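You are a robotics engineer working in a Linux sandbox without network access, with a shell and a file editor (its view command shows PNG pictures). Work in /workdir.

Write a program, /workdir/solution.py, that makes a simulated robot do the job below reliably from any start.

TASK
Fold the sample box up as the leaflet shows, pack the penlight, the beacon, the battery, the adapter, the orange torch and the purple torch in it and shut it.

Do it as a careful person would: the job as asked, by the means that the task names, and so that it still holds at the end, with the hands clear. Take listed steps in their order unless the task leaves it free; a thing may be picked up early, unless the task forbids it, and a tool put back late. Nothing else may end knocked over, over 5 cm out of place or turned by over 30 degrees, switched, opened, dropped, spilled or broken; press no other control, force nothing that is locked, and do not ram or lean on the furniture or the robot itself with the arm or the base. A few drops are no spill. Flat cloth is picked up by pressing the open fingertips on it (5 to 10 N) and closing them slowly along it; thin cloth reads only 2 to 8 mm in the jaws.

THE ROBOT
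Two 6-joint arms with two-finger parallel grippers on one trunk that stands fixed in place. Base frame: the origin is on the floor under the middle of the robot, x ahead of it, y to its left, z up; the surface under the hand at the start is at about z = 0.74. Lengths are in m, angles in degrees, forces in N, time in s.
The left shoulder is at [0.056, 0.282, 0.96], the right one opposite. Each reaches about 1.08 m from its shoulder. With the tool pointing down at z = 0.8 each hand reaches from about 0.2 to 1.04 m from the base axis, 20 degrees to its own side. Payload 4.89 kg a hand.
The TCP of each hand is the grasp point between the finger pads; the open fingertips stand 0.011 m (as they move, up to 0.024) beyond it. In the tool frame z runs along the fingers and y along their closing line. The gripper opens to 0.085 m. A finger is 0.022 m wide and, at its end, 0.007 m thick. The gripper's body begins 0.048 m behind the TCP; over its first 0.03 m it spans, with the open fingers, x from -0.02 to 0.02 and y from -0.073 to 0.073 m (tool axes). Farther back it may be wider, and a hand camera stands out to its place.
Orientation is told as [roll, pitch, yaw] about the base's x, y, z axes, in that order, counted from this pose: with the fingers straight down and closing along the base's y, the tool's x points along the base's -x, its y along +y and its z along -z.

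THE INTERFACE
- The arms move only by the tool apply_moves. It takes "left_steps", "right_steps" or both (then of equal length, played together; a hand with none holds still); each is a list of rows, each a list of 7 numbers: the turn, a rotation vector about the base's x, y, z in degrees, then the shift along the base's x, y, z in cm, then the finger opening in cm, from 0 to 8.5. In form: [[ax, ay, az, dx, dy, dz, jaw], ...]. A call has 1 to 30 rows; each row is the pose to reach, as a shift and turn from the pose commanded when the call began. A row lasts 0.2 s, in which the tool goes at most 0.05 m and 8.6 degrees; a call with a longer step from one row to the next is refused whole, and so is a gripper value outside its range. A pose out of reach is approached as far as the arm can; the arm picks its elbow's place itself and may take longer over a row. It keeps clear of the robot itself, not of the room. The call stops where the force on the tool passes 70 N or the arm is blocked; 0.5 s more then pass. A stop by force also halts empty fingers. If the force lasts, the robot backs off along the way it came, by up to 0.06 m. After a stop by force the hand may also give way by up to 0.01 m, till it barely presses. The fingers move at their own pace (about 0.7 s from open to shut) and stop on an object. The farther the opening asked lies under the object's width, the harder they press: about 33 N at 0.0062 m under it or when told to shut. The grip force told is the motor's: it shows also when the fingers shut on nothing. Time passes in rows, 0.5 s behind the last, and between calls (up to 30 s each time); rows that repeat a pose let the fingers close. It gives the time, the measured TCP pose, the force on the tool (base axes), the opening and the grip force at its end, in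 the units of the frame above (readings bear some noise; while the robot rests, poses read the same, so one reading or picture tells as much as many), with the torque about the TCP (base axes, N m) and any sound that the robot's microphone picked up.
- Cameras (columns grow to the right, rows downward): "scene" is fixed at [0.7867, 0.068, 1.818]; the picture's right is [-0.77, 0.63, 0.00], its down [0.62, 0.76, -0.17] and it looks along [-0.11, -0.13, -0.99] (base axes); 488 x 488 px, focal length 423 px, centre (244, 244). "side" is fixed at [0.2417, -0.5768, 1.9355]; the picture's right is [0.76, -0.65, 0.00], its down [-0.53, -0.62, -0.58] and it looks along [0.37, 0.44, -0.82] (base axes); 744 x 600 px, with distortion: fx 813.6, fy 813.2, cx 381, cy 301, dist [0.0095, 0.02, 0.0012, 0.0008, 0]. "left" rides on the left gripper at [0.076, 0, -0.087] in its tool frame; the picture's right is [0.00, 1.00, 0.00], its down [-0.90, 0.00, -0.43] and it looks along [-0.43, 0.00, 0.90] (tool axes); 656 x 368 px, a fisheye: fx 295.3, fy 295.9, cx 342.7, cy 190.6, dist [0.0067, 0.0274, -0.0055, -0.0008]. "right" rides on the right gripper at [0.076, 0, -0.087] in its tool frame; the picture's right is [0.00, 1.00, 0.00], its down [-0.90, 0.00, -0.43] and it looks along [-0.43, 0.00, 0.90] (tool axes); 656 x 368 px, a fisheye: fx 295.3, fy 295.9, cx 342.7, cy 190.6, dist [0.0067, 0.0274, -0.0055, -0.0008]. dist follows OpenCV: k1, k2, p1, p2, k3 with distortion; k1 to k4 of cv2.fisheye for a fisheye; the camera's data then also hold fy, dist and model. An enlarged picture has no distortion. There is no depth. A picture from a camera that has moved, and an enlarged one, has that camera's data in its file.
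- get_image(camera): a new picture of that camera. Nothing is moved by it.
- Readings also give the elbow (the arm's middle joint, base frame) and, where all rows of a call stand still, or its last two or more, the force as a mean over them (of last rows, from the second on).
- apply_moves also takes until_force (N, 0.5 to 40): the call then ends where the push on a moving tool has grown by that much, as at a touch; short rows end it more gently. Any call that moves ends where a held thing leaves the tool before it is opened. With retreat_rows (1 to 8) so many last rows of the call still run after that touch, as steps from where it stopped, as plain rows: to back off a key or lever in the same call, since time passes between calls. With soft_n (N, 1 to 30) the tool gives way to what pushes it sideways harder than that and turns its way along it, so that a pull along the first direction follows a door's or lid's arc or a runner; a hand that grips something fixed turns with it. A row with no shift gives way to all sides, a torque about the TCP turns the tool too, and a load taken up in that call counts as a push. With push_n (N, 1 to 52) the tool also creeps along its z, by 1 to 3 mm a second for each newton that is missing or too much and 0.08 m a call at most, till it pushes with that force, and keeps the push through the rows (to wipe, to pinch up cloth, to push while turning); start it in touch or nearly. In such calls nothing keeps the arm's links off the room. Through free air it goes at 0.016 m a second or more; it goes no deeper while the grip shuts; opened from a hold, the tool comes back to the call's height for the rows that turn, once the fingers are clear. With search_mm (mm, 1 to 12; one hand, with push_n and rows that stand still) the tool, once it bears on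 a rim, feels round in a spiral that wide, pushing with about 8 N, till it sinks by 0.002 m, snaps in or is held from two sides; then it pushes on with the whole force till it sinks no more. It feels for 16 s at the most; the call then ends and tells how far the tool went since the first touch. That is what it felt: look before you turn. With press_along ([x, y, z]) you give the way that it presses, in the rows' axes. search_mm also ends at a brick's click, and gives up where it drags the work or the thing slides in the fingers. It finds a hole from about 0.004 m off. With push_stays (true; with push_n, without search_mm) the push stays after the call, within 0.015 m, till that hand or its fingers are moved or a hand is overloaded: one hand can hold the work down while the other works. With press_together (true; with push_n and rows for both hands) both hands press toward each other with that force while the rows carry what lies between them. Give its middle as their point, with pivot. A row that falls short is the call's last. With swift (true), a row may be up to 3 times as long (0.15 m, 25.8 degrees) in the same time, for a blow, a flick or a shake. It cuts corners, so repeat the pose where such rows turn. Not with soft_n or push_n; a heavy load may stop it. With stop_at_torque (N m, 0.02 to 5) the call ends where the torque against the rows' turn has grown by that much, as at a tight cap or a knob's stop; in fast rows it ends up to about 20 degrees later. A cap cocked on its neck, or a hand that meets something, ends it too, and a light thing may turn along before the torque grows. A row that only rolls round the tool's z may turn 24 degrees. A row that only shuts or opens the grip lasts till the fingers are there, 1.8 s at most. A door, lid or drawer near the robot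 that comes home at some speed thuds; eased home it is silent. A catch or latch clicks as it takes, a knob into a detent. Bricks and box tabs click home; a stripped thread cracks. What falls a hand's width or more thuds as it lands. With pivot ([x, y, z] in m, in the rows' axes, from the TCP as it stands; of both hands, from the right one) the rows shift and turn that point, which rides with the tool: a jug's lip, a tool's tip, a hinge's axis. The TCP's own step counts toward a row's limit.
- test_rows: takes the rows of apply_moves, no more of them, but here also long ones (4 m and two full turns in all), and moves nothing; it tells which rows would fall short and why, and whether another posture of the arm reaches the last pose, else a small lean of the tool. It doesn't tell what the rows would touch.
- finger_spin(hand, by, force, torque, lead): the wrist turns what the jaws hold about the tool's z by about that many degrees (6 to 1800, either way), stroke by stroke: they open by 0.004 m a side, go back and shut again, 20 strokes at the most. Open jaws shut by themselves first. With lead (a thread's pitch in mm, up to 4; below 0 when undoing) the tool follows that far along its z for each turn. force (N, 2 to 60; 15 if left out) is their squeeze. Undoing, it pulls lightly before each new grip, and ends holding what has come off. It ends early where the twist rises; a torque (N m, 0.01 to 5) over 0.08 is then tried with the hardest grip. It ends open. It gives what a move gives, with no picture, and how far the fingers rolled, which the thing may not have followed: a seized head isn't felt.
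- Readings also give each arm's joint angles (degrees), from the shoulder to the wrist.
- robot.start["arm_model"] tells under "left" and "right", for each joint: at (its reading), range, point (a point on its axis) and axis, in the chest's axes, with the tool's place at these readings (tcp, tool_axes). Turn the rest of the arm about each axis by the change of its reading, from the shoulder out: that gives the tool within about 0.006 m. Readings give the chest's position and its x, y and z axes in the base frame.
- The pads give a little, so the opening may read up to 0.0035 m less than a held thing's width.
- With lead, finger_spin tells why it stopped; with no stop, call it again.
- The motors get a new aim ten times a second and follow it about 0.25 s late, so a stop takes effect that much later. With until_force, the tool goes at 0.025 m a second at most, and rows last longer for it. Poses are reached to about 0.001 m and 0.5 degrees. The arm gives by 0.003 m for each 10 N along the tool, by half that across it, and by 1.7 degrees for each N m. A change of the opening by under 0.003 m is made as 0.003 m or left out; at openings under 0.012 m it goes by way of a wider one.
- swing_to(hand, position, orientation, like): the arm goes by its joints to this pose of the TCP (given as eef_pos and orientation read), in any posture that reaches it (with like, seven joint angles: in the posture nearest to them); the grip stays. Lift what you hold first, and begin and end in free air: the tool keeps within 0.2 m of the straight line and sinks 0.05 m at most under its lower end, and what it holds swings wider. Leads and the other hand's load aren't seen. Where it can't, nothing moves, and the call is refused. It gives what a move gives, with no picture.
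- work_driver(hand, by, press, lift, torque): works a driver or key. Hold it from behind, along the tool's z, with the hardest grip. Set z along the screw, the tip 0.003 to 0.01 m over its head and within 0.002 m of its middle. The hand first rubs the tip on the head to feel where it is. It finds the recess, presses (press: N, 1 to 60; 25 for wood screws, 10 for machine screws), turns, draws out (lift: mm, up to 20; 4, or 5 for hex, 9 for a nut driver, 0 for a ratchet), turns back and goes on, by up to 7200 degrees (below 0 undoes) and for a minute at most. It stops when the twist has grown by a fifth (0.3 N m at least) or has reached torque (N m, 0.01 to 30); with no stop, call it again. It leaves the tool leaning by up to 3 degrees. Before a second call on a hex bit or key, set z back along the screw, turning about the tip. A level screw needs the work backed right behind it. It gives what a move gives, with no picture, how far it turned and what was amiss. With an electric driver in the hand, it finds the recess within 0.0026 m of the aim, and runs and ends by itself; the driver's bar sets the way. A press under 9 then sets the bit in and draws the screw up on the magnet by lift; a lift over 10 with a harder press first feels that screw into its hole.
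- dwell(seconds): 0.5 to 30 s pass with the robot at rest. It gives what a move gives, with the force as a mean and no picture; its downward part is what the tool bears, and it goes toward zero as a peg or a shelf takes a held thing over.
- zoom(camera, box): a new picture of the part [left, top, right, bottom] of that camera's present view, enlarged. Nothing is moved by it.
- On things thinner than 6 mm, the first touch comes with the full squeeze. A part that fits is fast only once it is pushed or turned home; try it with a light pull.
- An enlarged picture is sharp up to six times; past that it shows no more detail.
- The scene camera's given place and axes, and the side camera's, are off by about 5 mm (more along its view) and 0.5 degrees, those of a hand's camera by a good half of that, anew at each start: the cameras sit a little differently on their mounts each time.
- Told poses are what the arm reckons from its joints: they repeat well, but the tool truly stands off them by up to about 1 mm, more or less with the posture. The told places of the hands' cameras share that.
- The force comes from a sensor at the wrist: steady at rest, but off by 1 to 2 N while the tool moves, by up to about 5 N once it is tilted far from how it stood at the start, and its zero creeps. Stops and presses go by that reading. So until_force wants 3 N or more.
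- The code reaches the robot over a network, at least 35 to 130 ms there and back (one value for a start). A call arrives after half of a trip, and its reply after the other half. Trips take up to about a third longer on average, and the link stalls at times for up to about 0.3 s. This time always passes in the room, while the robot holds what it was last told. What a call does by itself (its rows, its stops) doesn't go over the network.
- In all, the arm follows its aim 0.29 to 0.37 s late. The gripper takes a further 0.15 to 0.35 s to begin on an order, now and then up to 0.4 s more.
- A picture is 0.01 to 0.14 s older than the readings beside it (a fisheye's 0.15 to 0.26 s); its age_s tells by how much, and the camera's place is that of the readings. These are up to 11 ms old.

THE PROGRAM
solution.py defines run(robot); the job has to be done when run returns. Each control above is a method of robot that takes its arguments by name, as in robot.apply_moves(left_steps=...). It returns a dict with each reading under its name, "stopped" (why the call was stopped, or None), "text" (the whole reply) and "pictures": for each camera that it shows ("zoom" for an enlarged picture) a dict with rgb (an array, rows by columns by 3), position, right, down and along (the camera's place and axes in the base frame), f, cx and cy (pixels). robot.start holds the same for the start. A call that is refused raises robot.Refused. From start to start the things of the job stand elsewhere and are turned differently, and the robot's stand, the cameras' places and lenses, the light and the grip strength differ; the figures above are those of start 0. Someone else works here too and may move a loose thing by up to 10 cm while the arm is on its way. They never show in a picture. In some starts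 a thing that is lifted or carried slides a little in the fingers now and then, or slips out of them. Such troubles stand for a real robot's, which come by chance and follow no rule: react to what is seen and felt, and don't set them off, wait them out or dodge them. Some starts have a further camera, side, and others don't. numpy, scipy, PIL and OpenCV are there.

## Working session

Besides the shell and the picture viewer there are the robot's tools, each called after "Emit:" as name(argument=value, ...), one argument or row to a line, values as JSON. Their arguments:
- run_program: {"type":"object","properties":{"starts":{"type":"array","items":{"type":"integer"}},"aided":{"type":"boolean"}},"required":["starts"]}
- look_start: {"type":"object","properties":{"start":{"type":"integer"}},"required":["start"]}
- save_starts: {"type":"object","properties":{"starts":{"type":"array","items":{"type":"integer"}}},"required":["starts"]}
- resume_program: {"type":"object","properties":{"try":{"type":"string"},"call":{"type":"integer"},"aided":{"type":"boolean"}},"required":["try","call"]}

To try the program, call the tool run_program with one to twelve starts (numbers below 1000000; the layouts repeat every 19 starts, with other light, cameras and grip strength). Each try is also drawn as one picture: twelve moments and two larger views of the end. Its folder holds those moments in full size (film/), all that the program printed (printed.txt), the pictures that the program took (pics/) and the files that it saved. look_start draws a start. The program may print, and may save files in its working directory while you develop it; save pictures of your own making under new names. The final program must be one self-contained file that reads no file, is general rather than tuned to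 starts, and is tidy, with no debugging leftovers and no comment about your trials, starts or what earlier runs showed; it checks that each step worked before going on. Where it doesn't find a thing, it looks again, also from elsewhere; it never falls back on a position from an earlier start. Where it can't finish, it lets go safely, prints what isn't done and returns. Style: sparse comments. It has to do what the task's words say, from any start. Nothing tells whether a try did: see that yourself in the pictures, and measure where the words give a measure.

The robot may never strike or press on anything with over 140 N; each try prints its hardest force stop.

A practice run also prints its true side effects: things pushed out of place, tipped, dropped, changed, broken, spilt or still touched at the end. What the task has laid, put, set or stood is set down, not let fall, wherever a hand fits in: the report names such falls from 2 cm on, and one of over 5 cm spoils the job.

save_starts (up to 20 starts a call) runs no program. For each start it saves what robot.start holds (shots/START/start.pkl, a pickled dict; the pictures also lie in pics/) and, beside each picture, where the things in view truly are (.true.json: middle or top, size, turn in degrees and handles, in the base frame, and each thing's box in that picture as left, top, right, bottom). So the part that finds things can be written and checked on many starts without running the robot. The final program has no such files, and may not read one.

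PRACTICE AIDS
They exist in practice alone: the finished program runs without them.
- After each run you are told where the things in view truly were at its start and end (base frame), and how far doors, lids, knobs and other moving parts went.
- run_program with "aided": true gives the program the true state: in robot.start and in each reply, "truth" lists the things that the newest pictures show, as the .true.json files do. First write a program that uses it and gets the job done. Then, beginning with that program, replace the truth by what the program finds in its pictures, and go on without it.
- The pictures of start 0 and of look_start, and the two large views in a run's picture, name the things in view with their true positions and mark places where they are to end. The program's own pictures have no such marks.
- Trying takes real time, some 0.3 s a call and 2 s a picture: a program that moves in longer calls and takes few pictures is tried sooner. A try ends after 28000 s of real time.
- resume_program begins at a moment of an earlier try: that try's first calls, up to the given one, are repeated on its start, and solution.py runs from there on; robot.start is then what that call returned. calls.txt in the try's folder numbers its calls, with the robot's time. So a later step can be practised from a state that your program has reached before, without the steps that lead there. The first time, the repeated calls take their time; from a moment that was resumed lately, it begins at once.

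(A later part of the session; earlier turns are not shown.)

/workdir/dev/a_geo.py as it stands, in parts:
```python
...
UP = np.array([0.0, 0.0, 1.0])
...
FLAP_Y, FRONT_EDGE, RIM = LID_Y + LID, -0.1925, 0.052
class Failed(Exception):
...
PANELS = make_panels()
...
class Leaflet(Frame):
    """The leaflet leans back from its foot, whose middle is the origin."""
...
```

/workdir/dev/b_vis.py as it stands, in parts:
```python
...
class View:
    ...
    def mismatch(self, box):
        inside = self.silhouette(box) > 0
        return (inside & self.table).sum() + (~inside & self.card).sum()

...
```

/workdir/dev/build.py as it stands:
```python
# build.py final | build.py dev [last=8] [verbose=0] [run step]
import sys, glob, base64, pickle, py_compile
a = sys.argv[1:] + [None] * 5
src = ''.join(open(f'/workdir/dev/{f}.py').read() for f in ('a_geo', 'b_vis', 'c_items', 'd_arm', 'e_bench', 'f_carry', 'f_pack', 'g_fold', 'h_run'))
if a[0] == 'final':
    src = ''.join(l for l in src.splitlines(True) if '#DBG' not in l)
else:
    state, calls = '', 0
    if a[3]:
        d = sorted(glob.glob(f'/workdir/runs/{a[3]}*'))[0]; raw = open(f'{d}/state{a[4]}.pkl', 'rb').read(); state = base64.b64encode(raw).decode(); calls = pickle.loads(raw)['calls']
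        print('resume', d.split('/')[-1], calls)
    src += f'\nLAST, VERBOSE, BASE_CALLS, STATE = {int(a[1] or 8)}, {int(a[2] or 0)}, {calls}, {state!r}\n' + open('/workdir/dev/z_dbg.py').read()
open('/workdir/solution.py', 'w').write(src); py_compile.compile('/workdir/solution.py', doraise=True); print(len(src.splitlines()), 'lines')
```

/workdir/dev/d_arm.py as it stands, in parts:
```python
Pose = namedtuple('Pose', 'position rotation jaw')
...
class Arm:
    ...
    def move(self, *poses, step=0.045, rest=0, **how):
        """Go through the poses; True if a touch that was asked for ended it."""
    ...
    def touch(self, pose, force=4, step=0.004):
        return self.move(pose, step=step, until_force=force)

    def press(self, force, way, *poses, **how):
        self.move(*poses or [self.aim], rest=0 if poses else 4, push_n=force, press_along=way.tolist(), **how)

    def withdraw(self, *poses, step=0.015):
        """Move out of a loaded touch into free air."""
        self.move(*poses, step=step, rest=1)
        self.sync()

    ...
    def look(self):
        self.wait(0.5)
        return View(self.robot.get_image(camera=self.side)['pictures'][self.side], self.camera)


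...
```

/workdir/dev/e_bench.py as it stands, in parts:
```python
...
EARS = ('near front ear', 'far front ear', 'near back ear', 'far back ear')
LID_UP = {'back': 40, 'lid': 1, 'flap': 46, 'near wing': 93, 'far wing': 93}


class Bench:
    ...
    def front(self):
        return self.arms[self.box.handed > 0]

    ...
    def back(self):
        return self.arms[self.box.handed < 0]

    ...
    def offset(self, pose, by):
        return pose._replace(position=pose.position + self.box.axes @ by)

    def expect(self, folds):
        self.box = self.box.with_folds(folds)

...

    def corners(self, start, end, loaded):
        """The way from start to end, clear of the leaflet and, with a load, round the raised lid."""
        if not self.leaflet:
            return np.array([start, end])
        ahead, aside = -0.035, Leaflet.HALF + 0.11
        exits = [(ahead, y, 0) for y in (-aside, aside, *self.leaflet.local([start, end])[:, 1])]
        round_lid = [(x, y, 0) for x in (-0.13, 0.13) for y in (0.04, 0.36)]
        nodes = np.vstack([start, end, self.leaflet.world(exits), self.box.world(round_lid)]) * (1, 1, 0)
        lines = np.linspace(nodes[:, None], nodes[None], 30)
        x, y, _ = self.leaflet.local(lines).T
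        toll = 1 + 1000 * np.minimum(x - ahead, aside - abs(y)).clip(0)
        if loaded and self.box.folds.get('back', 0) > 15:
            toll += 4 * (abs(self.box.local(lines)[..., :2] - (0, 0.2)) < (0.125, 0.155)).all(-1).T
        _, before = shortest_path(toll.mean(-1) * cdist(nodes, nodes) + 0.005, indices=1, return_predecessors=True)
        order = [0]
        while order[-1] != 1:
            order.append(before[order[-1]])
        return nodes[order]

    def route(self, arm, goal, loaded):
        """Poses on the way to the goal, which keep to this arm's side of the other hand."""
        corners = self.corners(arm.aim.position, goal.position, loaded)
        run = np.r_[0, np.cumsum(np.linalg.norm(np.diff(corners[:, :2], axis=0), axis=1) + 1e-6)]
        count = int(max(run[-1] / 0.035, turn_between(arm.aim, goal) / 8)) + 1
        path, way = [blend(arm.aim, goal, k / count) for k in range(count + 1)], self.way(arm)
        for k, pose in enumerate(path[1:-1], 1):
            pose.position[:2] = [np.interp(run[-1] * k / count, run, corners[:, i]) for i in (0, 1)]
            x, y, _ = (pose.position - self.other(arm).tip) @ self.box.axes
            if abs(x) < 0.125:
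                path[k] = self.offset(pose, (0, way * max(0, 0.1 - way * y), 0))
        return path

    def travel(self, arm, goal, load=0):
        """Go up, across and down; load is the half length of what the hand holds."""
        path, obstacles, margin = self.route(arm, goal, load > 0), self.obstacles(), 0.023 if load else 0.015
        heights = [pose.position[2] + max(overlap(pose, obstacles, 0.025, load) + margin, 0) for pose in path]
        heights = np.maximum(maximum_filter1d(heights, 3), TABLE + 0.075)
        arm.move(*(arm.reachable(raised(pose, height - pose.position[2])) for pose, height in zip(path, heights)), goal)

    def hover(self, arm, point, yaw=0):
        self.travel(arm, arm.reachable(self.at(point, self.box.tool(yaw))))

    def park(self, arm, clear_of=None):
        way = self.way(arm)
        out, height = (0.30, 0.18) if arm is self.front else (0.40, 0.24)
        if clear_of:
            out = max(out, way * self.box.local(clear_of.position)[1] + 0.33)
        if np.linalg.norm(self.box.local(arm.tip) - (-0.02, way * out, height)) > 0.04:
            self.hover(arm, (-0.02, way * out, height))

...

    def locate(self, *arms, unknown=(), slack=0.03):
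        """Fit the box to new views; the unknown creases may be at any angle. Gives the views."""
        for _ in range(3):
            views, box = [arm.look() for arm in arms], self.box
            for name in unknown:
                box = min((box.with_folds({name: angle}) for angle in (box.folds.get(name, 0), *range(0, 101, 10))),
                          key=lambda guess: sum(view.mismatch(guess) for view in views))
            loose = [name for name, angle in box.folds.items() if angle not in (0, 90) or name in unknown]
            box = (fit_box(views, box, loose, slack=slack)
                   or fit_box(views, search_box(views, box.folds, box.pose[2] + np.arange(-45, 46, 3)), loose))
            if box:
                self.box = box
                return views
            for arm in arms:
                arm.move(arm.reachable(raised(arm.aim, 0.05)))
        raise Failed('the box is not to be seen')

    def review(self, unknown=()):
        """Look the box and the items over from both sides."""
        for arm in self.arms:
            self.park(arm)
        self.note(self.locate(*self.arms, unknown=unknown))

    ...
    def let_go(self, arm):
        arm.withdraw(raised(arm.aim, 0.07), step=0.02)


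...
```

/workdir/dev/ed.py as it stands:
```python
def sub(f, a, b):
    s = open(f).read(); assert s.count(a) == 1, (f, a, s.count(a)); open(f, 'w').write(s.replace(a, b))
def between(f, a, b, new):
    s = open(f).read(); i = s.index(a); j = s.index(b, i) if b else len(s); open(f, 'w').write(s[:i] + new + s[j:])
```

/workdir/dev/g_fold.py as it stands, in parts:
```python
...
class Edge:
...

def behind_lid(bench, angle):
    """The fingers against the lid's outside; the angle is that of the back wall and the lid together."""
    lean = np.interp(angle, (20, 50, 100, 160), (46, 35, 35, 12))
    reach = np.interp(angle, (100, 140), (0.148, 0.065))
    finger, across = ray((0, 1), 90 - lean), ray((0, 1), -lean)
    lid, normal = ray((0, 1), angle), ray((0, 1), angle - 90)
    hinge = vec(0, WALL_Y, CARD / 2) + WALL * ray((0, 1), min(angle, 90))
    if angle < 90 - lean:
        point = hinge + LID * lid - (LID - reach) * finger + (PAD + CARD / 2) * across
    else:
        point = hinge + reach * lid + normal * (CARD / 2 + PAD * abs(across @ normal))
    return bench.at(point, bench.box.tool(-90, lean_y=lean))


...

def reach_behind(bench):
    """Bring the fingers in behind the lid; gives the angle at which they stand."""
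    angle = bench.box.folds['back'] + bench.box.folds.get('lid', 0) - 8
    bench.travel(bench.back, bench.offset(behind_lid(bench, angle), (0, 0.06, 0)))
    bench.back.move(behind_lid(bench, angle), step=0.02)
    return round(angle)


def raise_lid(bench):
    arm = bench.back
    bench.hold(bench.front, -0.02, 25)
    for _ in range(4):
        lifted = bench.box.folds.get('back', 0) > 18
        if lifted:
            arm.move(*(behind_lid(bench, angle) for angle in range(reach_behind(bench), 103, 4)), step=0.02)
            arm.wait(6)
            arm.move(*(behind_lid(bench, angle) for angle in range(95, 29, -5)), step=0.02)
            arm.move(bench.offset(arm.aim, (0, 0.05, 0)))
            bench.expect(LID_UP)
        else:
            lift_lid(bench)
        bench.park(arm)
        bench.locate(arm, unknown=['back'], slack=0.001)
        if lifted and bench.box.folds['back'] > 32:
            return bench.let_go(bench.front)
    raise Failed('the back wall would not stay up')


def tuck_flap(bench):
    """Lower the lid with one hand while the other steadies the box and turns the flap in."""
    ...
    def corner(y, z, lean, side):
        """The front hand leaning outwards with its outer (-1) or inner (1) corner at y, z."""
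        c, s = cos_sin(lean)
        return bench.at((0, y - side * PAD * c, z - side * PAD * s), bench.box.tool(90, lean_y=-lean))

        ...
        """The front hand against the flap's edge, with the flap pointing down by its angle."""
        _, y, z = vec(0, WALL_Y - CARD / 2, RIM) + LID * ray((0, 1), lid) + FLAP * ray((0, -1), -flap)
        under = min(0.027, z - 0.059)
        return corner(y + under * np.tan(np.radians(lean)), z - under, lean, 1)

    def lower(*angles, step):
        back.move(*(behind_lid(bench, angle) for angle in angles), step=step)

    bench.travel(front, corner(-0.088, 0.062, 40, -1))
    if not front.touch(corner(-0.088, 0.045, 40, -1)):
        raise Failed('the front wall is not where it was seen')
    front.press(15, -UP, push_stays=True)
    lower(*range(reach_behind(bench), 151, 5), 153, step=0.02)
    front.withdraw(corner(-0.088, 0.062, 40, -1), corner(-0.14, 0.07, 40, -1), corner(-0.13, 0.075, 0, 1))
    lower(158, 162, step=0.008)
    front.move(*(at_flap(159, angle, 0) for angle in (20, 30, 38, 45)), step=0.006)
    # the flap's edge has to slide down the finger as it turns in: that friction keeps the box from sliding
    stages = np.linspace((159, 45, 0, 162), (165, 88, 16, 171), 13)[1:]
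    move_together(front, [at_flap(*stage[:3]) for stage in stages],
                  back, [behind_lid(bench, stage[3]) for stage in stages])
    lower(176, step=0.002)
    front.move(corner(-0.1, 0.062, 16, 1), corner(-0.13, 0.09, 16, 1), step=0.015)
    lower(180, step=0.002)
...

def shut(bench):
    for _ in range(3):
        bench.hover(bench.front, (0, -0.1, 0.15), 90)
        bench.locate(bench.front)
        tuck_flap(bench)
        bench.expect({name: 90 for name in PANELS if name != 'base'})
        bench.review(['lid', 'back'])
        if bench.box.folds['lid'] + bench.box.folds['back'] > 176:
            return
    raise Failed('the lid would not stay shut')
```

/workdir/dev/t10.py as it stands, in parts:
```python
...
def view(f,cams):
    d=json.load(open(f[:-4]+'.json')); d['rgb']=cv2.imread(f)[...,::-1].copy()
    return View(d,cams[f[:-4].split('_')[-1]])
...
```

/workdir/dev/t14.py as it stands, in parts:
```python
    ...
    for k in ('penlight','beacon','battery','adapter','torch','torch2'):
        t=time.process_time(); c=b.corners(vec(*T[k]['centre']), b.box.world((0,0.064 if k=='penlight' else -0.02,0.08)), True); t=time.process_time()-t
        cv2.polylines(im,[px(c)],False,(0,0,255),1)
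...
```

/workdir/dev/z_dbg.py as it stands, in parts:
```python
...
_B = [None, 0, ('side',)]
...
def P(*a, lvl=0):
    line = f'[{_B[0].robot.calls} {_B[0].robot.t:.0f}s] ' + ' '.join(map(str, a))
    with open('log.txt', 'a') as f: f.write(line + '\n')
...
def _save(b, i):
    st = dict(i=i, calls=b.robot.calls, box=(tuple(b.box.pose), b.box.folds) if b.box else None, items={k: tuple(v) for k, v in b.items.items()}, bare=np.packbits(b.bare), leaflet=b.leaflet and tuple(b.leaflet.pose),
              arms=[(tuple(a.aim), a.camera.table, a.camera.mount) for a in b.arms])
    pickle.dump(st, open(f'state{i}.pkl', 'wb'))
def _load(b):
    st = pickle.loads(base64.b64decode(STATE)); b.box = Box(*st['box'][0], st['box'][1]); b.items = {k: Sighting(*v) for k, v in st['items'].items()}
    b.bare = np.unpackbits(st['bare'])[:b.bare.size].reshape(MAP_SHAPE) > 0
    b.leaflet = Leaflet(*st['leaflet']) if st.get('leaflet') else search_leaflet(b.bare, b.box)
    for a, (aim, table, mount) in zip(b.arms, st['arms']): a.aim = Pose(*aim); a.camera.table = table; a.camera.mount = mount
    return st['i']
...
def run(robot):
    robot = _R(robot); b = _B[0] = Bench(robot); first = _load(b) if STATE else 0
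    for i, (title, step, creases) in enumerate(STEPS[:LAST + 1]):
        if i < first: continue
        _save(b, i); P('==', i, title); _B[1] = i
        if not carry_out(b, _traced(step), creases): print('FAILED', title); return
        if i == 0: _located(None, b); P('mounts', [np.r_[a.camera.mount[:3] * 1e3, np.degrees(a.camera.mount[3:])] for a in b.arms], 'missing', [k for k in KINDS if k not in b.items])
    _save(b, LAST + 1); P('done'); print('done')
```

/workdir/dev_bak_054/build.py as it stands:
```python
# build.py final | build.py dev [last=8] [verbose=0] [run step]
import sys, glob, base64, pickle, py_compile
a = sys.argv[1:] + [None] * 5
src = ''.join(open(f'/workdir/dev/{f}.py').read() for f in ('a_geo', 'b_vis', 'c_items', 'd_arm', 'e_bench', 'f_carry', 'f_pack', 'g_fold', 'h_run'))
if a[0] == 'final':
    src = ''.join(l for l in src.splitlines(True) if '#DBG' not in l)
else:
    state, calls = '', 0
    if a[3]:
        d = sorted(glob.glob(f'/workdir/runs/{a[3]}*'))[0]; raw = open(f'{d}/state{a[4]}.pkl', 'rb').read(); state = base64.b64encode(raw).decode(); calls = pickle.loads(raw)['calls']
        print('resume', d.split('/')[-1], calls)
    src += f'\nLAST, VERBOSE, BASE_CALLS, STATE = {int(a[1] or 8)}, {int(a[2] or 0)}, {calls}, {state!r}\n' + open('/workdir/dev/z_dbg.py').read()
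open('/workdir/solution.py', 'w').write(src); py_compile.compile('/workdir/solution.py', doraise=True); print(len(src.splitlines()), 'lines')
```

View /workdir/tmp/a.png

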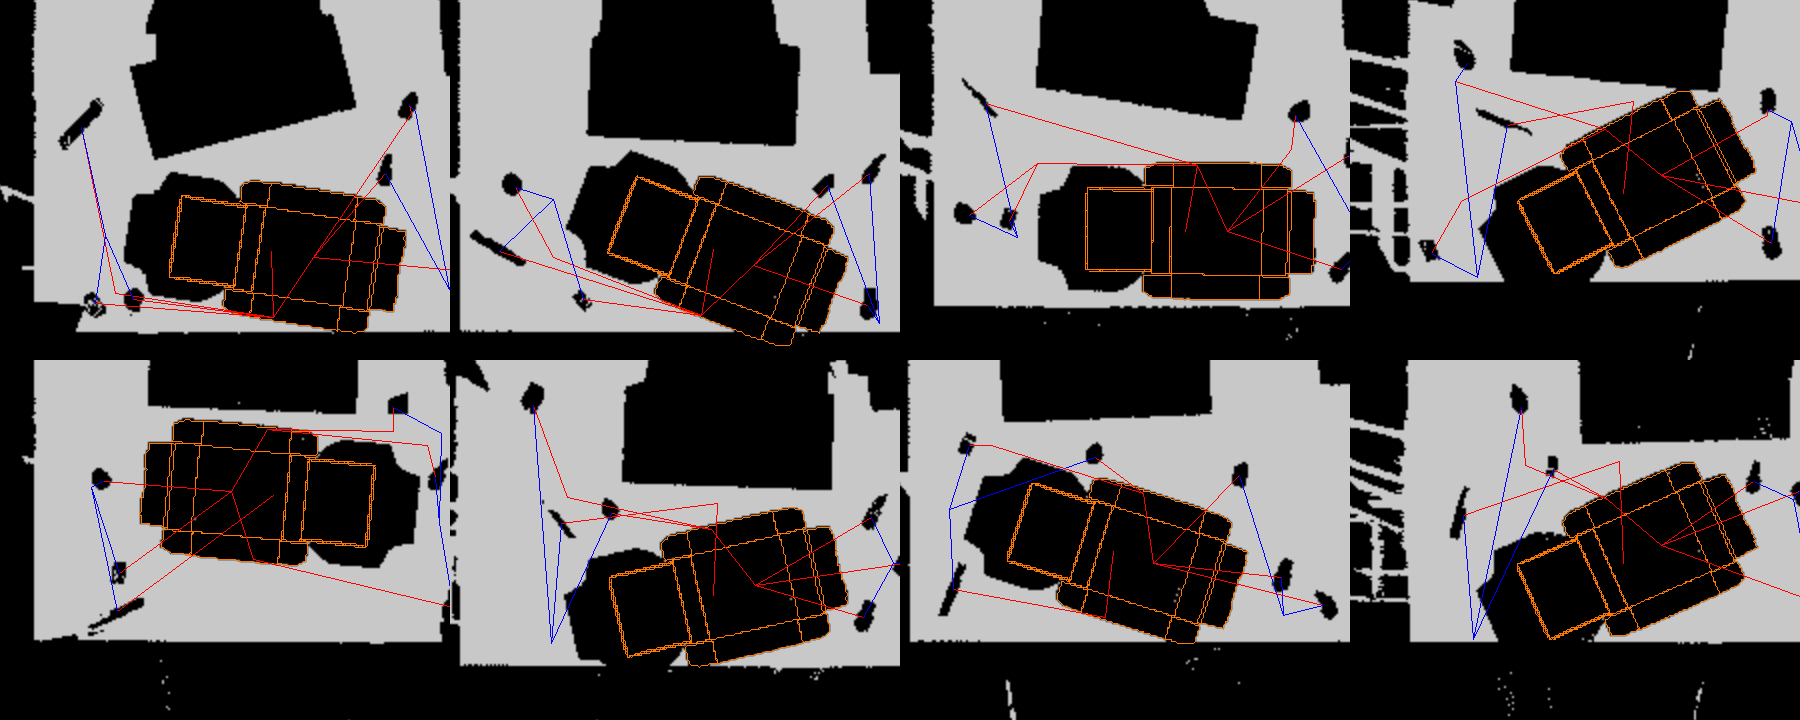

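```bash
cd /workdir/dev; python3 - <<'E'
from ed import *
sub('e_bench.py', "def corners(self, start, end, loaded):", "def corners(self, start, end, load):")
sub('e_bench.py', "ahead, aside = -0.035, Leaflet.HALF + 0.11", "ahead, aside = -0.035 - load / 2, Leaflet.HALF + 0.11")
sub('e_bench.py', "if loaded and self.box.folds.get('back', 0) > 15:", "if load and self.box.folds.get('back', 0) > 15:")
sub('e_bench.py', "(0, 0.2)) < (0.125, 0.155))", "(0, 0.215)) < (0.125, 0.14))")
sub('e_bench.py', "for y in (0.04, 0.36)]", "for y in (0.06, 0.36)]")
sub('e_bench.py', "def route(self, arm, goal, loaded):", "def route(self, arm, goal, load):")
sub('e_bench.py', "goal.position, loaded)", "goal.position, load)")
sub('e_bench.py', "self.route(arm, goal, load > 0)", "self.route(arm, goal, load)")
sub('t14.py', "0.08)), True)", "0.08)), .058 if k=='penlight' else .025)")
E
python3 build.py dev 8 1
```

```text
1551 lines
```

Emit:
run_program(
  starts=[5,8,1],
  aided=true,
)

```text
start 5: the program ran to its end; ended at 889 s after 451 calls; force stops 0; side effects: none; picture: runs/055_start5/film.png
truly, at the start (base frame, m): sample box middle [0.764, -0.169, 0.741], turned -19.0 degrees; penlight middle [0.729, 0.263, 0.749], turned -85.0 degrees; sample box inside top [0.764, -0.167, 0.743], turned -19.0 degrees; beacon middle [0.647, 0.1, 0.753], turned 21.0 degrees; battery middle [0.959, 0.237, 0.748], turned -12.0 degrees; adapter middle [0.975, -0.218, 0.751], turned 65.0 degrees; torch middle [0.648, -0.426, 0.751], turned -24.0 degrees; torch middle [0.889, -0.458, 0.751], turned 33.0 degrees; sample box inner wall middle [0.707, -0.331, 0.741], turned to 0.0 degrees (shut 90.0, open 0.0); sample box wall top middle [0.716, -0.305, 0.741],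 turned to -0.0 degrees (shut 90.0, open 0.0); sample box left front ear middle [0.62, -0.243, 0.741], turned to -0.0 degrees (shut 90.0, open 0.0); sample box front wall middle [0.725, -0.279, 0.741], turned to -0.0 degrees (shut 90.0, open 0.0); sample box right front ear middle [0.829, -0.317, 0.741], turned to -0.0 degrees (shut 90.0, open 0.0); sample box left lid wing middle [0.745, 0.082, 0.741], turned to 0.0 degrees (shut 90.0, open 0.0); sample box left side middle [0.659, -0.132, 0.741], turned to 0.0 degrees (shut 90.0, open 0.0); sample box right side middle [0.869, -0.206, 0.741], turned to 0.0 degrees (shut 90.0, open 0.0)
truly, at the end (base frame, m): sample box middle [0.721, -0.008, 0.741], turned -21.0 degrees; penlight middle [0.744, 0.056, 0.752], turned -21.0 degrees; sample box inside top [0.721, -0.006, 0.743], turned -21.0 degrees; beacon middle [0.713, -0.058, 0.756], turned -96.0 degrees; battery middle [0.757, -0.04, 0.751], turned -23.0 degrees; adapter middle [0.689, -0.017, 0.754], turned -22.0 degrees; torch middle [0.693, 0.031, 0.754], turned -18.0 degrees; torch middle [0.762, 0.004, 0.754], turned -19.0 degrees; sample box wall top middle [0.688, -0.09, 0.791], turned to 87.5 degrees (shut 90.0, open 0.0); sample box front wall middle [0.687, -0.093, 0.766], turned to 89.4 degrees (shut 90.0, open 0.0); sample box left front ear middle [0.635, -0.069, 0.766], turned to 89.6 degrees (shut 90.0, open 0.0); sample box inner wall middle [0.69, -0.086, 0.767], turned to 91.6 degrees (shut 90.0, open 0.0); sample box lid flap middle [0.691, -0.082, 0.77], turned to 86.8 degrees (shut 90.0, open 0.0); sample box right front ear middle [0.742, -0.111, 0.766], turned to 89.6 degrees (shut 90.0, open 0.0); sample box lid middle [0.723, -0.001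, 0.79], turned to 92.8 degrees (shut 90.0, open 0.0); sample box left side middle [0.64, 0.024, 0.766], turned to 90.0 degrees (shut 90.0, open 0.0)
truly, parts that move: sample box inner wall turns from 90 (shut) to 0 (open) degrees: 0 at the start, 0 to 106.4 on the way, 91.6 at the end; sample box wall top turns from 90 (shut) to 0 (open) degrees: -0 at the start, -0 to 97.5 on the way, 87.5 at the end; sample box left front ear turns from 90 (shut) to 0 (open) degrees: -0 at the start, -73.9 to 149.8 on the way, 89.6 at the end; sample box front wall turns from 90 (shut) to 0 (open) degrees: -0 at the start, -0 to 90.5 on the way, 89.4 at the end; sample box right front ear turns from 90 (shut) to 0 (open) degrees: -0 at the start, -72.6 to 143.3 on the way, 89.6 at the end; sample box left lid wing turns from 90 (shut) to 0 (open) degrees: 0 at the start, 0 to 154.6 on the way, 92.1 at the end; sample box left side turns from 90 (shut) to 0 (open) degrees: 0 at the start, 0 to 159.4 on the way, 90 at the end; sample box right side turns from 90 (shut) to 0 (open) degrees: 0 at the start, 0 to 159 on the way, 90 at the end
done

start 8: the program ran to its end; ended at 803 s after 394 calls; force stops 0; side effects: none; picture: runs/055_start8/film.png
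truly, at the start (base frame, m): sample box middle [0.585, -0.109, 0.741], turned -9.0 degrees; penlight middle [0.843, 0.335, 0.749], turned -44.0 degrees; sample box inside top [0.585, -0.107, 0.743], turned -9.0 degrees; beacon middle [0.501, 0.23, 0.753], turned -65.0 degrees; battery middle [0.491, 0.307, 0.748], turned -140.0 degrees; adapter middle [0.886, -0.319, 0.751], turned -26.0 degrees; torch middle [0.555, -0.437, 0.751], turned 4.0 degrees; torch middle [0.751, -0.27, 0.751], turned -13.0 degrees; sample box lid flap middle [0.638, 0.221, 0.741], turned to 0.0 degrees (shut 90.0, open 0.0); sample box lid middle [0.621, 0.116, 0.741], turned to 0.0 degrees (shut 90.0, open 0.0); sample box right lid wing middle [0.722, 0.103, 0.741], turned to 0.0 degrees (shut 90.0, open 0.0); sample box left lid wing middle [0.522, 0.135, 0.741], turned to 0.0 degrees (shut 90.0, open 0.0); sample box inner wall middle [0.558, -0.278, 0.741], turned to 0.0 degrees (shut 90.0, open 0.0); sample box right front ear middle [0.676, -0.242, 0.741], turned to -0.0 degrees (shut 90.0, open 0.0); sample box wall top middle [0.562, -0.251, 0.741], turned to -0.0 degrees (shut 90.0, open 0.0); sample box back wall middle [0.604, 0.006, 0.741], turned to -0.0 degrees (shut 90.0, open 0.0)
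truly, at the end (base frame, m): sample box middle [0.585, -0.155, 0.741], turned -8.0 degrees; penlight middle [0.594, -0.087, 0.752], turned -8.0 degrees; sample box inside top [0.585, -0.153, 0.743], turned -8.0 degrees; beacon middle [0.587, -0.207, 0.756], turned -132.0 degrees; battery middle [0.623, -0.178, 0.751], turned 171.0 degrees; adapter middle [0.555, -0.172, 0.754], turned -11.0 degrees; torch middle [0.549, -0.124, 0.754], turned -4.0 degrees; torch middle [0.622, -0.135, 0.754], turned -4.0 degrees; sample box wall top middle [0.572, -0.243, 0.791], turned to 88.4 degrees (shut 90.0, open 0.0); sample box front wall middle [0.571, -0.246, 0.766], turned to 89.4 degrees (shut 90.0, open 0.0); sample box left front ear middle [0.515, -0.234, 0.766], turned to 89.6 degrees (shut 90.0, open 0.0); sample box inner wall middle [0.572, -0.239, 0.767], turned to 90.8 degrees (shut 90.0, open 0.0); sample box lid flap middle [0.573, -0.234, 0.769], turned to 86.8 degrees (shut 90.0, open 0.0); sample box right front ear middle [0.628, -0.251, 0.766], turned to 89.6 degrees (shut 90.0, open 0.0); red gear middle [0.535, -0.725, 0.752], turned -90.0 degrees; sample box lid middle [0.586, -0.148, 0.79], turned to 92.9 degrees (shut 90.0, open 0.0)
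truly, parts that move: sample box lid flap turns from 90 (shut) to 0 (open) degrees: 0 at the start, 0 to 107.2 on the way, 86.8 at the end; sample box lid turns from 90 (shut) to 0 (open) degrees: 0 at the start, -1 to 92.9 on the way, 92.9 at the end; sample box right lid wing turns from 90 (shut) to 0 (open) degrees: 0 at the start, 0 to 157 on the way, 93.6 at the end; sample box left lid wing turns from 90 (shut) to 0 (open) degrees: 0 at the start, 0 to 152.9 on the way, 91.1 at the end; sample box inner wall turns from 90 (shut) to 0 (open) degrees: 0 at the start, 0 to 104.6 on the way, 90.8 at the end; sample box right front ear turns from 90 (shut) to 0 (open) degrees: -0 at the start, -72.8 to 142.7 on the way, 89.6 at the end; sample box wall top turns from 90 (shut) to 0 (open) degrees: -0 at the start, -0 to 97.4 on the way, 88.4 at the end; sample box back wall turns from 90 (shut) to 0 (open) degrees: -0 at the start, -0.2 to 90.6 on the way, 87.5 at the end
Trouble: the right arm stopped: it fell short
done

start 1: the program ran to its end; ended at 757 s after 378 calls; force stops 0; side effects: none; picture: runs/055_start1/film.png
truly, at the start (base frame, m): sample box middle [0.62, -0.182, 0.741], turned -5.0 degrees; penlight middle [0.651, 0.302, 0.749], turned -40.0 degrees; sample box inside top [0.62, -0.18, 0.743], turned -5.0 degrees; beacon middle [0.884, 0.322, 0.753], turned 3.0 degrees; battery middle [0.758, 0.243, 0.748], turned -129.0 degrees; adapter middle [0.814, -0.505, 0.751], turned -67.0 degrees; torch middle [0.543, -0.462, 0.751], turned -17.0 degrees; torch middle [0.645, -0.481, 0.751], turned -20.0 degrees; sample box lid flap middle [0.648, 0.151, 0.741], turned to 0.0 degrees (shut 90.0, open 0.0); sample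 box left lid wing middle [0.539, 0.056, 0.741], turned to 0.0 degrees (shut 90.0, open 0.0); sample box lid middle [0.639, 0.044, 0.741], turned to 0.0 degrees (shut 90.0, open 0.0); sample box inner wall middle [0.606, -0.353, 0.741], turned to 0.0 degrees (shut 90.0, open 0.0); sample box wall top middle [0.608, -0.326, 0.741], turned to -0.0 degrees (shut 90.0, open 0.0); sample box right lid wing middle [0.74, 0.039, 0.741], turned to 0.0 degrees (shut 90.0, open 0.0); sample box front wall middle [0.61, -0.298, 0.741], turned to -0.0 degrees (shut 90.0, open 0.0); sample box right front ear middle [0.721, -0.308, 0.741], turned to -0.0 degrees (shut 90.0, open 0.0)
truly, at the end (base frame, m): sample box middle [0.625, -0.181, 0.741], turned -4.0 degrees; penlight middle [0.628, -0.114, 0.752], turned -4.0 degrees; sample box inside top [0.625, -0.18, 0.743], turned -4.0 degrees; beacon middle [0.633, -0.234, 0.756], turned -95.0 degrees; battery middle [0.666, -0.203, 0.751], turned 174.0 degrees; adapter middle [0.577, -0.199, 0.754], turned 174.0 degrees; torch middle [0.587, -0.154, 0.754], turned -1.0 degrees; torch middle [0.661, -0.162, 0.754], turned 0.0 degrees; sample box wall top middle [0.619, -0.27, 0.791], turned to 88.4 degrees (shut 90.0, open 0.0); sample box front wall middle [0.619, -0.273, 0.766], turned to 89.4 degrees (shut 90.0, open 0.0); sample box left front ear middle [0.562, -0.266, 0.766], turned to 89.6 degrees (shut 90.0, open 0.0); sample box inner wall middle [0.619, -0.266, 0.767], turned to 90.8 degrees (shut 90.0, open 0.0); sample box lid flap middle [0.62, -0.261, 0.77], turned to 87.0 degrees (shut 90.0, open 0.0); sample box right front ear middle [0.676, -0.274, 0.766], turned to 89.6 degrees (shut 90.0, open 0.0); sample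 box lid middle [0.626, -0.174, 0.79], turned to 92.7 degrees (shut 90.0, open 0.0); sample box left side middle [0.539, -0.175, 0.766], turned to 90.0 degrees (shut 90.0, open 0.0)
truly, parts that move: sample box lid flap turns from 90 (shut) to 0 (open) degrees: 0 at the start, 0 to 103 on the way, 87 at the end; sample box left lid wing turns from 90 (shut) to 0 (open) degrees: 0 at the start, 0 to 151.8 on the way, 90.4 at the end; sample box lid turns from 90 (shut) to 0 (open) degrees: 0 at the start, -0.3 to 92.7 on the way, 92.7 at the end; sample box inner wall turns from 90 (shut) to 0 (open) degrees: 0 at the start, 0 to 106.1 on the way, 90.8 at the end; sample box wall top turns from 90 (shut) to 0 (open) degrees: -0 at the start, -0 to 97.5 on the way, 88.4 at the end; sample box right lid wing turns from 90 (shut) to 0 (open) degrees: 0 at the start, 0 to 155.4 on the way, 92.6 at the end; sample box front wall turns from 90 (shut) to 0 (open) degrees: -0 at the start, -0 to 90.4 on the way, 89.4 at the end; sample box right front ear turns from 90 (shut) to 0 (open) degrees: -0 at the start, -72.3 to 141.1 on the way, 89.6 at the end
done
```

```bash
cd /workdir/dev; python3 br.py 055; grep -n -B12 -A14 "FAILED" ../runs/055_start8/log.txt | cut -c1-250 | sed 's/  */ /g'
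```

```text
# 055_start1 |0@0 |1@18 |2@18/25s ns95 fs94 |3@57 ns88 nfe90 fs90 ffe84 nbe96 fbe95 |4@96 cc |5@122 flap44 nw90 fw93 |6@175 back25 back38 |7@203/481s survey S1 pen[-2 66 12] S2 bea[13 -52 16] S3 bat[43 -16 11] FOUND292 ada[-6. 12.5] S4 ada[-47 -21 14] S5 tor[-40 23 14] S6 tor[35 22 14] |8@352/704s lid-1 back89 lid93 flap87 done
# 055_start5 |0@0 |1@18 mv:pen mv:bea slid[-50 150 ] mv:bat mv:bea slid[-20 50 ] |2@105/181s ns95 fs94 |3@143 ns88 nfe89 fs89 ffe85 nbe95 fbe94 |4@182 cc |5@208 flap44 nw92 fw92 |6@261 back25 back38 |7@289/637s survey S1 pen[-2 67 12] S2 bea[11 -50 16] S3 bat[45 -17 11] FOUND365 ada[0.3 -7.4] S4 ada[-27 -22 14] S5 tor[-42 24 14] S6 tor[33 25 14] |8@425/836s lid-2 back88 lid93 flap87 done
# 055_start8 |0@0 missing ['penlight', 'battery'] |1@18 |2@25/40s ns95 fs95 |3@63 ns88 nfe89 fs89 ffe85 nbe96 fbe94 |4@102 cc |5@128 flap44 nw91 fw94 ERR[-3. -0.] |6@181 back26 back38 |7@210/500s survey S1 pen[-1 66 12] S2 bea[10 -51 16] S3 bat[43 -17 11] S4 ada[-28 -19 14] S5 tor[-41 23 14] S6 tor[33 23 14] |8@348/710s lid1 
  !!358 the right arm stopped: it fell short ['shut:1373', 'tuck_flap:1353', 'withdraw:566', 'move:555']
   back48 lid22 flap37 lid17 back88 lid93 flap87 done
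314-[348 710s] locate [ 592.9 -108.9 -8.8] err [0.7 1.2] m137 c3 top=90/88 back=37/39 lid=1/nan flap=44/44 nbe=97/nan nw=93/nan fbe=100/94 fw=94/94
315-[348 710s] survey pebebaaopu tor[33 23 14]
316-[348 710s] == 8 shutting the box
317-[349 713s] mv r 14 tip [ -0.3 -99.7 149.7] f [0.7 0.9 0. ] j0
318-[351 714s] locate [ 591.5 -108.1 -8.9] err [-0.8 1.8] m127 c0 top=90/88 back=37/nan lid=1/nan flap=44/44 nbe=97/nan nw=93/nan fbe=100/nan fw=94/nan
319-[352 717s] mv r 8 tip [ -0.2 -78.9 69.4] f [-0.9 -0.2 1.1] j0
320-[353 718s] mv r 5 tip [ -0.3 -78.6 58.4] f [-1.2 0.7 0.6] j0 until_force
321-[354 720s] mv r 5 tip [ 0.4 -77.6 53. ] f [-0.7 4. 9.7] j0 push_n press_along push_stays
322-[355 724s] mv l 15 tip [ 0. 336.1 87.7] f [-0.1 0.9 1.4] j0 o [ 0.1 5.6 14.3]
323-[356 725s] mv l 4 tip [ -0.1 275.6 87.6] f [-0.3 0.5 0.7] j0 o [-2.2 6. 14.6]
324-[357 731s] mv l 26 tip [ 0.5 36.4 85.4] f [-1. 2. 4.1] j0
325-[358 735s] mv r 13 tip [ -0.7 -141.9 59.2] f [-0.3 -0. -0.3] j0
326:[358 735s] FAILED the right arm stopped: it fell short ['shut:1373', 'tuck_flap:1353', 'withdraw:566', 'move:555']
327-[360 738s] mv r 6 tip [ -1.4 -142.2 128.5] f [-0.2 0.3 -0.4] j0
328-[362 741s] mv l 6 tip [ -0.4 53. 151.8] f [ 0.3 -0.1 0.3] j0
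329-[363 744s] mv l 14 tip [-19.7 400.4 240.3] f [ 1.2 -0.8 0.4] j0
330-[364 748s] mv r 14 tip [ -19.4 -300. 180.2] f [0. 1. 0.] j0
331-[368 750s] locate [ 585.4 -153.9 -8. ] err [1.2 1.3] m464 c2 back=48/nan lid=17/22 flap=36/37 nbe=97/nan nw=93/nan fbe=100/nan fw=98/nan
332-[369 754s] mv r 14 tip [ 0.8 -100.2 150.5] f [0.2 0.2 0.2] j0
333-[371 755s] locate [ 584.2 -153.6 -8.8] err [-0. 1.4] m134 c1 back=48/nan lid=17/nan flap=36/nan nbe=97/nan nw=93/nan fbe=100/94 fw=98/nan
334-[372 757s] mv r 8 tip [ 0.2 -79.1 69.4] f [-1.5 -0.2 0.6] j0
335-[373 759s] mv r 5 tip [ 0.7 -79.1 59.7] f [-0.9 0.1 2. ] j0 until_force
336-[374 761s] mv r 5 tip [ 0.7 -79.1 59.2] f [-4.1 0.4 14.8] j0 push_n press_along push_stays
337-[375 764s] mv l 14 tip [ -0.2 267.5 161.3] f [-0.1 0.2 0.6] j0 o [-3.4 0.6 14.3]
338-[376 766s] mv l 4 tip [ -0.1 207.2 161.3] f [0.1 0.5 0.5] j0 o [-3.4 1. 14.7]
339-[377 770s] mv l 20 tip [ 0.4 36.1 83.9] f [0.9 1.3 2.3] j0 o [-3.6 0. 15.1]
340-[378 774s] mv r 12 tip [ -0.7 -142.8 73.4] f [ 0. 0.4 -0.1] j0
```

View /workdir/runs/055_start8/film.png

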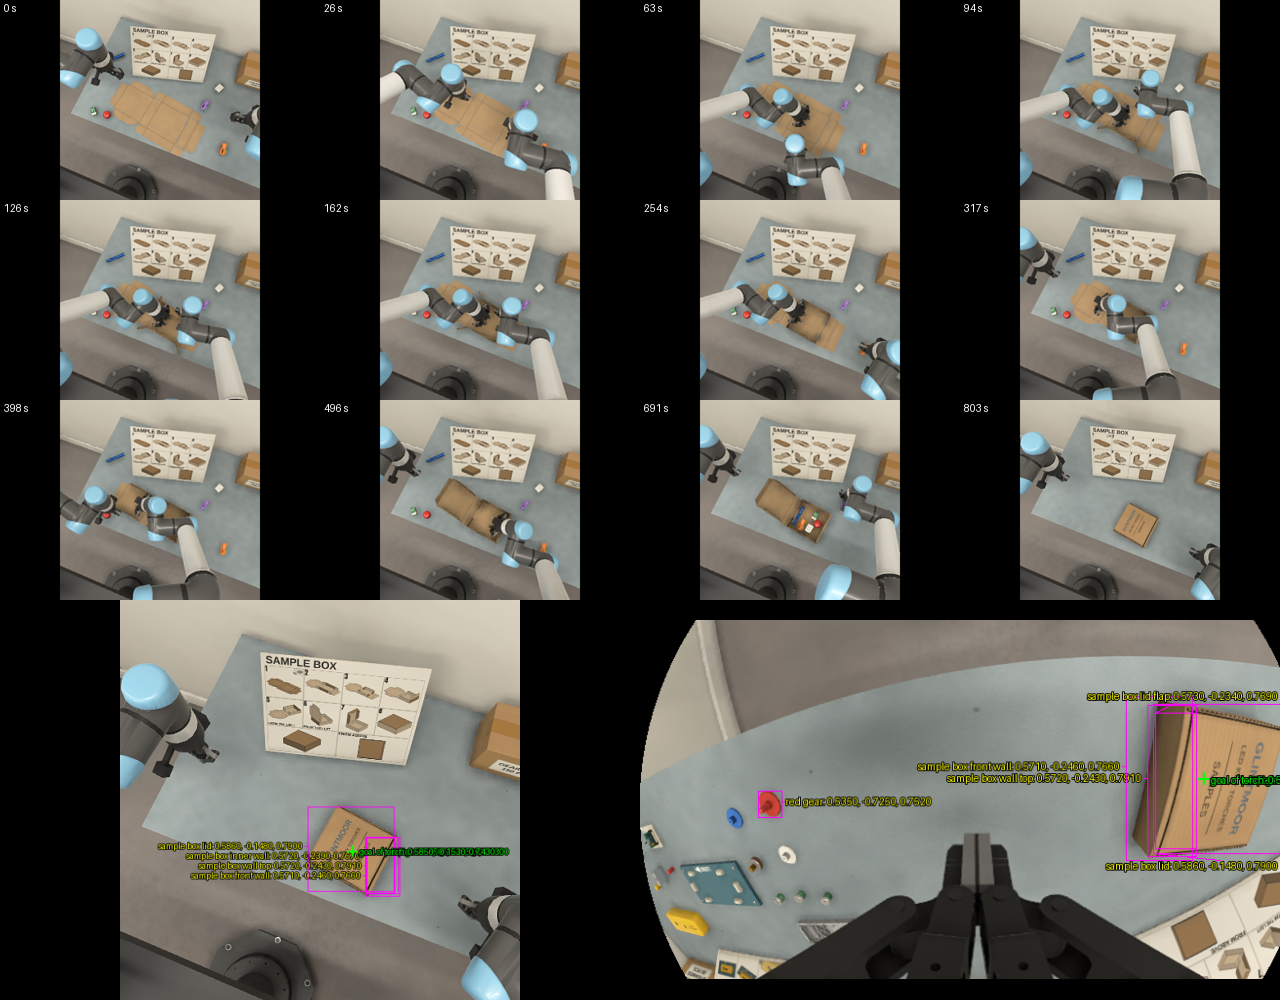

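```bash
cd /workdir/runs; for r in 052* 054* 055*; do awk -v r=$r '/== 8/{f=1} f&&/locate/&&!a{a=1; match($0,/err \[[^]]*\] m[0-9]+/); e=substr($0,RSTART,RLENGTH)} f&&/push_stays/&&!b{b=1; match($0,/tip.*j0/); print r, e, substr($0,RSTART,RLENGTH)}' $r/log.txt; done | sed 's/  */ /g'
```

```text
052_start0 err [0.4 0. ] m109 tip [ 0.5 -79.9 59.3] f [-4.3 -0.2 15. ] j0
052_start13 err [-0.4 1.5] m131 tip [ 0.1 -79.4 59.4] f [-2.1 -1.5 14.1] j0
052_start15 err [-0.1 -0.2] m88 tip [ 0.6 -79.1 59.3] f [-1.3 -0.6 14.7] j0
052_start4 err [0.3 0.6] m110 tip [ -0.5 -79.8 59.1] f [-4.4 0.4 15.5] j0
052_start6 err [-0.1 1.1] m98 tip [ 0.3 -79.7 59.4] f [-1.5 -2.1 14.2] j0
052_start9 err [-0.4 1.7] m109 tip [ 0.1 -79.2 58.8] f [-2.6 -0.2 15.2] j0
054_start10 err [-0.8 0.2] m135 tip [ -0.4 -79. 59.9] f [-2.1 -0.1 14.4] j0
054_start11 err [-1.2 1.6] m119 tip [ 0.6 -79.5 59.8] f [-4.5 -0. 15.7] j0
054_start12 err [-0.3 1.4] m133 tip [ 0.3 -79. 59.6] f [-1. -1.9 15.7] j0
054_start14 err [0. 1.] m132 tip [ 0.7 -79.3 59.7] f [-2.4 1.6 13.5] j0
054_start16 err [0.5 1.9] m115 tip [ 0.8 -79.8 59.5] f [-3.3 2.9 14.4] j0
054_start17 err [-0.2 0.1] m131 tip [ -0.2 -79.2 59.1] f [-2.6 2.8 14.2] j0
054_start18 err [0.2 0.8] m125 tip [ 0.5 -79.5 59.8] f [-2.3 3.3 14.3] j0
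054_start2 err [-1. 2.5] m136 tip [ 0.2 -77.3 53.8] f [ 4.4 4.4 14.5] j0
054_start7 err [-0.1 0.7] m128 tip [ 0. -79.8 59.3] f [-3.9 0.4 14.8] j0
055_start1 err [-1. 1.] m131 tip [ -0.3 -79.2 59.1] f [-0.3 1.4 14.8] j0
055_start5 err [-0.2 0.5] m115 tip [ 0. -79.8 59.5] f [-1.6 -0.5 16.6] j0
055_start8 err [-0.8 1.8] m127 tip [ 0.4 -77.6 53. ] f [-0.7 4. 9.7] j0
```

```bash
cd /workdir/runs; python3 - <<'E'
import glob,re,numpy as np
G={}
for r in sorted(glob.glob('052*')+glob.glob('054*')+glob.glob('055*')):
    step=None; prev=''; k=0; per={}
    for l in open(r+'/log.txt'):
        if ' == ' in l: step=l.split(' == ')[1][0]
        if ' mv ' in l: prev=l
        m=re.search(r'locate.*err \[(.*?)\] m(\d+)',l)
        if m and step:
            tip=np.array(re.search(r'tip \[(.*?)\]',prev)[1].split(),float) if prev else np.zeros(3)
            key=(step, prev.split(' mv ')[1][0] if prev else '', *(np.round(tip/10).astype(int).tolist())) if step!='7' or tip[2]>140 else ('7','carry')
            G.setdefault(key,[]).append([*map(float,m[1].split()),int(m[2])])
for k,v in sorted(G.items(),key=str):
    v=np.array(v)
    if len(v)>=8: print(k,len(v),'mean',v.mean(0).round(1),'sd',v[:,:2].std(0).round(1),'max',abs(v[:,:2]).max(0))
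E
```

```text
('0', 'l', 2, 18, 14) 21 mean [ 2.0000e-01 -2.0000e-01  2.9471e+03] sd [0.6 0.4] max [1.3 1. ]
('1', 'l', -2, 40, 24) 22 mean [6.000e-01 2.000e-01 8.854e+02] sd [0.5 0.6] max [1.5 1.1]
('1', 'r', -2, -30, 18) 18 mean [6.000e-01 0.000e+00 8.468e+02] sd [0.5 0.5] max [1.5 1.1]
('2', 'r', 0, -10, 13) 19 mean [ -0.3  -0.7 246.9] sd [0.5 0.5] max [1.1 2. ]
('2', 'r', 2, -12, 14) 20 mean [  0.3  -1.1 199.6] sd [0.7 0.7] max [2.  2.9]
('3', 'l', 2, 11, 14) 19 mean [-2.000e-01 -2.000e-01  2.956e+02] sd [0.9 0.6] max [2.1 1.4]
('3', 'l', 3, 11, 13) 16 mean [  0.   -0.4 266.1] sd [0.9 0.5] max [1.8 1.5]
('3', 'r', 3, -11, 13) 18 mean [  0.4  -1.  279. ] sd [0.8 0.6] max [2.1 1.9]
('4', 'r', 2, -9, 14) 19 mean [  0.3  -1.1 251. ] sd [0.8 0.7] max [1.6 2.4]
('5', 'l', 0, 34, 13) 19 mean [-1.700e+00 -1.000e-01  1.149e+02] sd [0.7 0.4] max [3.5 0.7]
('5', 'l', 2, 33, 14) 19 mean [  0.8   0.7 243.3] sd [0.7 0.5] max [2.3 1.6]
('6', 'l', -2, 40, 24) 38 mean [ 1.000e-01 -5.000e-01  3.276e+02] sd [0.8 0.5] max [1.7 1.4]
('6', 'l', 2, 11, 14) 19 mean [  0.6  -0.5 334.6] sd [0.8 0.6] max [2.1 1.6]
('7', 'carry') 112 mean [5.000e-01 4.000e-01 4.062e+02] sd [0.9 0.9] max [2.2 2. ]
('7', 'l', 3, -3, 16) 61 mean [  0.2  -0.5 182.6] sd [1.1 0.7] max [2.7 2. ]
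('7', 'l', 9, 2, 16) 61 mean [ -0.   -0.3 131.2] sd [1.  0.7] max [2.1 1.6]
('7', 'r', 3, -3, 16) 77 mean [  0.5   0.4 188.4] sd [0.8 0.8] max [2.3 1.7]
('7', 'r', 9, 2, 16) 77 mean [  0.5   0.6 131.7] sd [0.8 0.7] max [1.9 2.1]
('8', 'r', -2, -30, 18) 18 mean [6.000e-01 3.000e-01 6.171e+02] sd [0.7 0.8] max [2.1 2. ]
('8', 'r', 0, -10, 15) 18 mean [ -0.3   1.  120.7] sd [0.5 0.7] max [1.2 2.5]
```

```bash
cd /workdir/dev; python3 - <<'E'
from ed import *
sub('g_fold.py', '''def behind_lid(bench, angle):
    """The fingers against the lid's outside; the angle is that of the back wall and the lid together."""
    lean = np.interp(angle, (20, 50, 100, 160), (46, 35, 35, 12))
    reach = np.interp(angle, (100, 140), (0.148, 0.065))
''', '''def behind_lid(bench, angle, reach=None):
    """The fingers against the lid's outside; the angle is that of the back wall and the lid together."""
    lean = np.interp(angle, (20, 50, 100, 160), (46, 35, 35, 12))
    reach = np.interp(angle, (100, 140), (0.148, 0.065)) if reach is None else reach
''')
between('g_fold.py', 'def reach_behind(', 'def raise_lid(', '''def push_lid(bench, poses):
    bench.travel(bench.back, bench.offset(poses[0], (0, 0.06, 0)))
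    bench.back.move(*poses, step=0.02)


def lid_arc(bench, last):
    """The fingers' way from just behind the lid till it stands at this angle."""
    first = bench.box.folds['back'] + bench.box.folds.get('lid', 0) - 8
    return [behind_lid(bench, angle) for angle in (*np.arange(first, last - 2, 4.5), last)]


''')
sub('g_fold.py', '''            arm.move(*(behind_lid(bench, angle) for angle in range(reach_behind(bench), 103, 4)), step=0.02)
''', '''            push_lid(bench, lid_arc(bench, 101))
''')
between('g_fold.py', "    bench.travel(front, corner(-0.088, 0.062, 40, -1))", "    lower(158, 162, step=0.008)", '''    for y in (-0.089, -0.0915, -0.0865):
        bench.travel(front, corner(y, 0.062, 40, -1))
        front.touch(corner(y, 0.045, 40, -1))
        front.press(15, -UP, push_stays=True)
        if abs(front.position[2] - corner(y, RIM, 40, -1).position[2]) < 0.0025:
            break
        bench.let_go(front)
    else:
        raise Failed('the front wall is not where it was seen')
    if bench.box.folds['lid'] < 30:
        push_lid(bench, lid_arc(bench, 153))
    else:
        # a lid that is bent already would come down on the ears, so the back wall is pushed upright first
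        stages = (90, -0.018), (90, -0.006), (135, 0), (150, 0.012), (153, 0.03)
        push_lid(bench, [behind_lid(bench, *stage) for stage in stages])
    front.withdraw(corner(y, 0.062, 40, -1), corner(-0.14, 0.07, 40, -1), corner(-0.13, 0.075, 0, 1))
''')
between('g_fold.py', "def shut(bench):", None, '''def shut(bench):
    for _ in range(3):
        bench.park(bench.back)
        bench.hover(bench.front, (0, -0.1, 0.15), 90)
        bench.locate(*bench.arms)
        tuck_flap(bench)
        bench.expect({name: 90 for name in PANELS if name != 'base'})
        bench.review(('lid', 'back', 'flap'), or_else=SPRUNG_OPEN)
        if bench.box.folds['lid'] + bench.box.folds['back'] > 176:
            return
    raise Failed('the lid would not stay shut')
''')
sub('e_bench.py', "'near wing': 93, 'far wing': 93}\n", "'near wing': 93, 'far wing': 93}\nSPRUNG_OPEN = {**LID_UP, 'back': 60, 'lid': 55}\n")
between('e_bench.py', "    def locate(self", "            loose = [", '''    def locate(self, *arms, unknown=(), or_else=(), slack=0.03):
        """Fit the box to new views, which it gives. Unknown creases may be at any angle; or_else is a second guess."""
        def likeliest(changes):
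            return min(map(box.with_folds, changes), key=lambda guess: sum(view.mismatch(guess) for view in views))

        for _ in range(3):
            views, box = [arm.look() for arm in arms], self.box
            box = likeliest([{}, dict(or_else)])
            for name in unknown:
                box = likeliest([{}, *({name: angle} for angle in range(0, 101, 10))])
''')
sub('e_bench.py', "def review(self, unknown=()):", "def review(self, unknown=(), or_else=()):")
sub('e_bench.py', "self.locate(*self.arms, unknown=unknown))", "self.locate(*self.arms, unknown=unknown, or_else=or_else))")
sub('build.py', "        print('resume'", "        if a[5]: calls = int(a[5]); src += '\\nRESYNC = 1'\n        print('resume'")
sub('build.py', "[None] * 5", "[None] * 6")
sub('z_dbg.py', "a.aim = Pose(*aim); a.camera", "a.aim = Pose(*aim) if 'RESYNC' not in globals() else a.aim._replace(jaw=0); a.camera")
sub('z_dbg.py', "        _save(b, i); P('==', i, title); _B[1] = i\n", "        _save(b, i); P('==', i, title); _B[1] = i\n        if 'RESYNC' in globals() and i == first:\n            if i == 8: b.expect({name: 90 for name in PANELS if name != 'base'}); b.review(('lid', 'back', 'flap'), or_else=SPRUNG_OPEN)\n            else: b.review(creases)\n")
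E
python3 build.py dev 8 2 050_start3 8 417
```

```text
resume 050_start3 417
1573 lines
```

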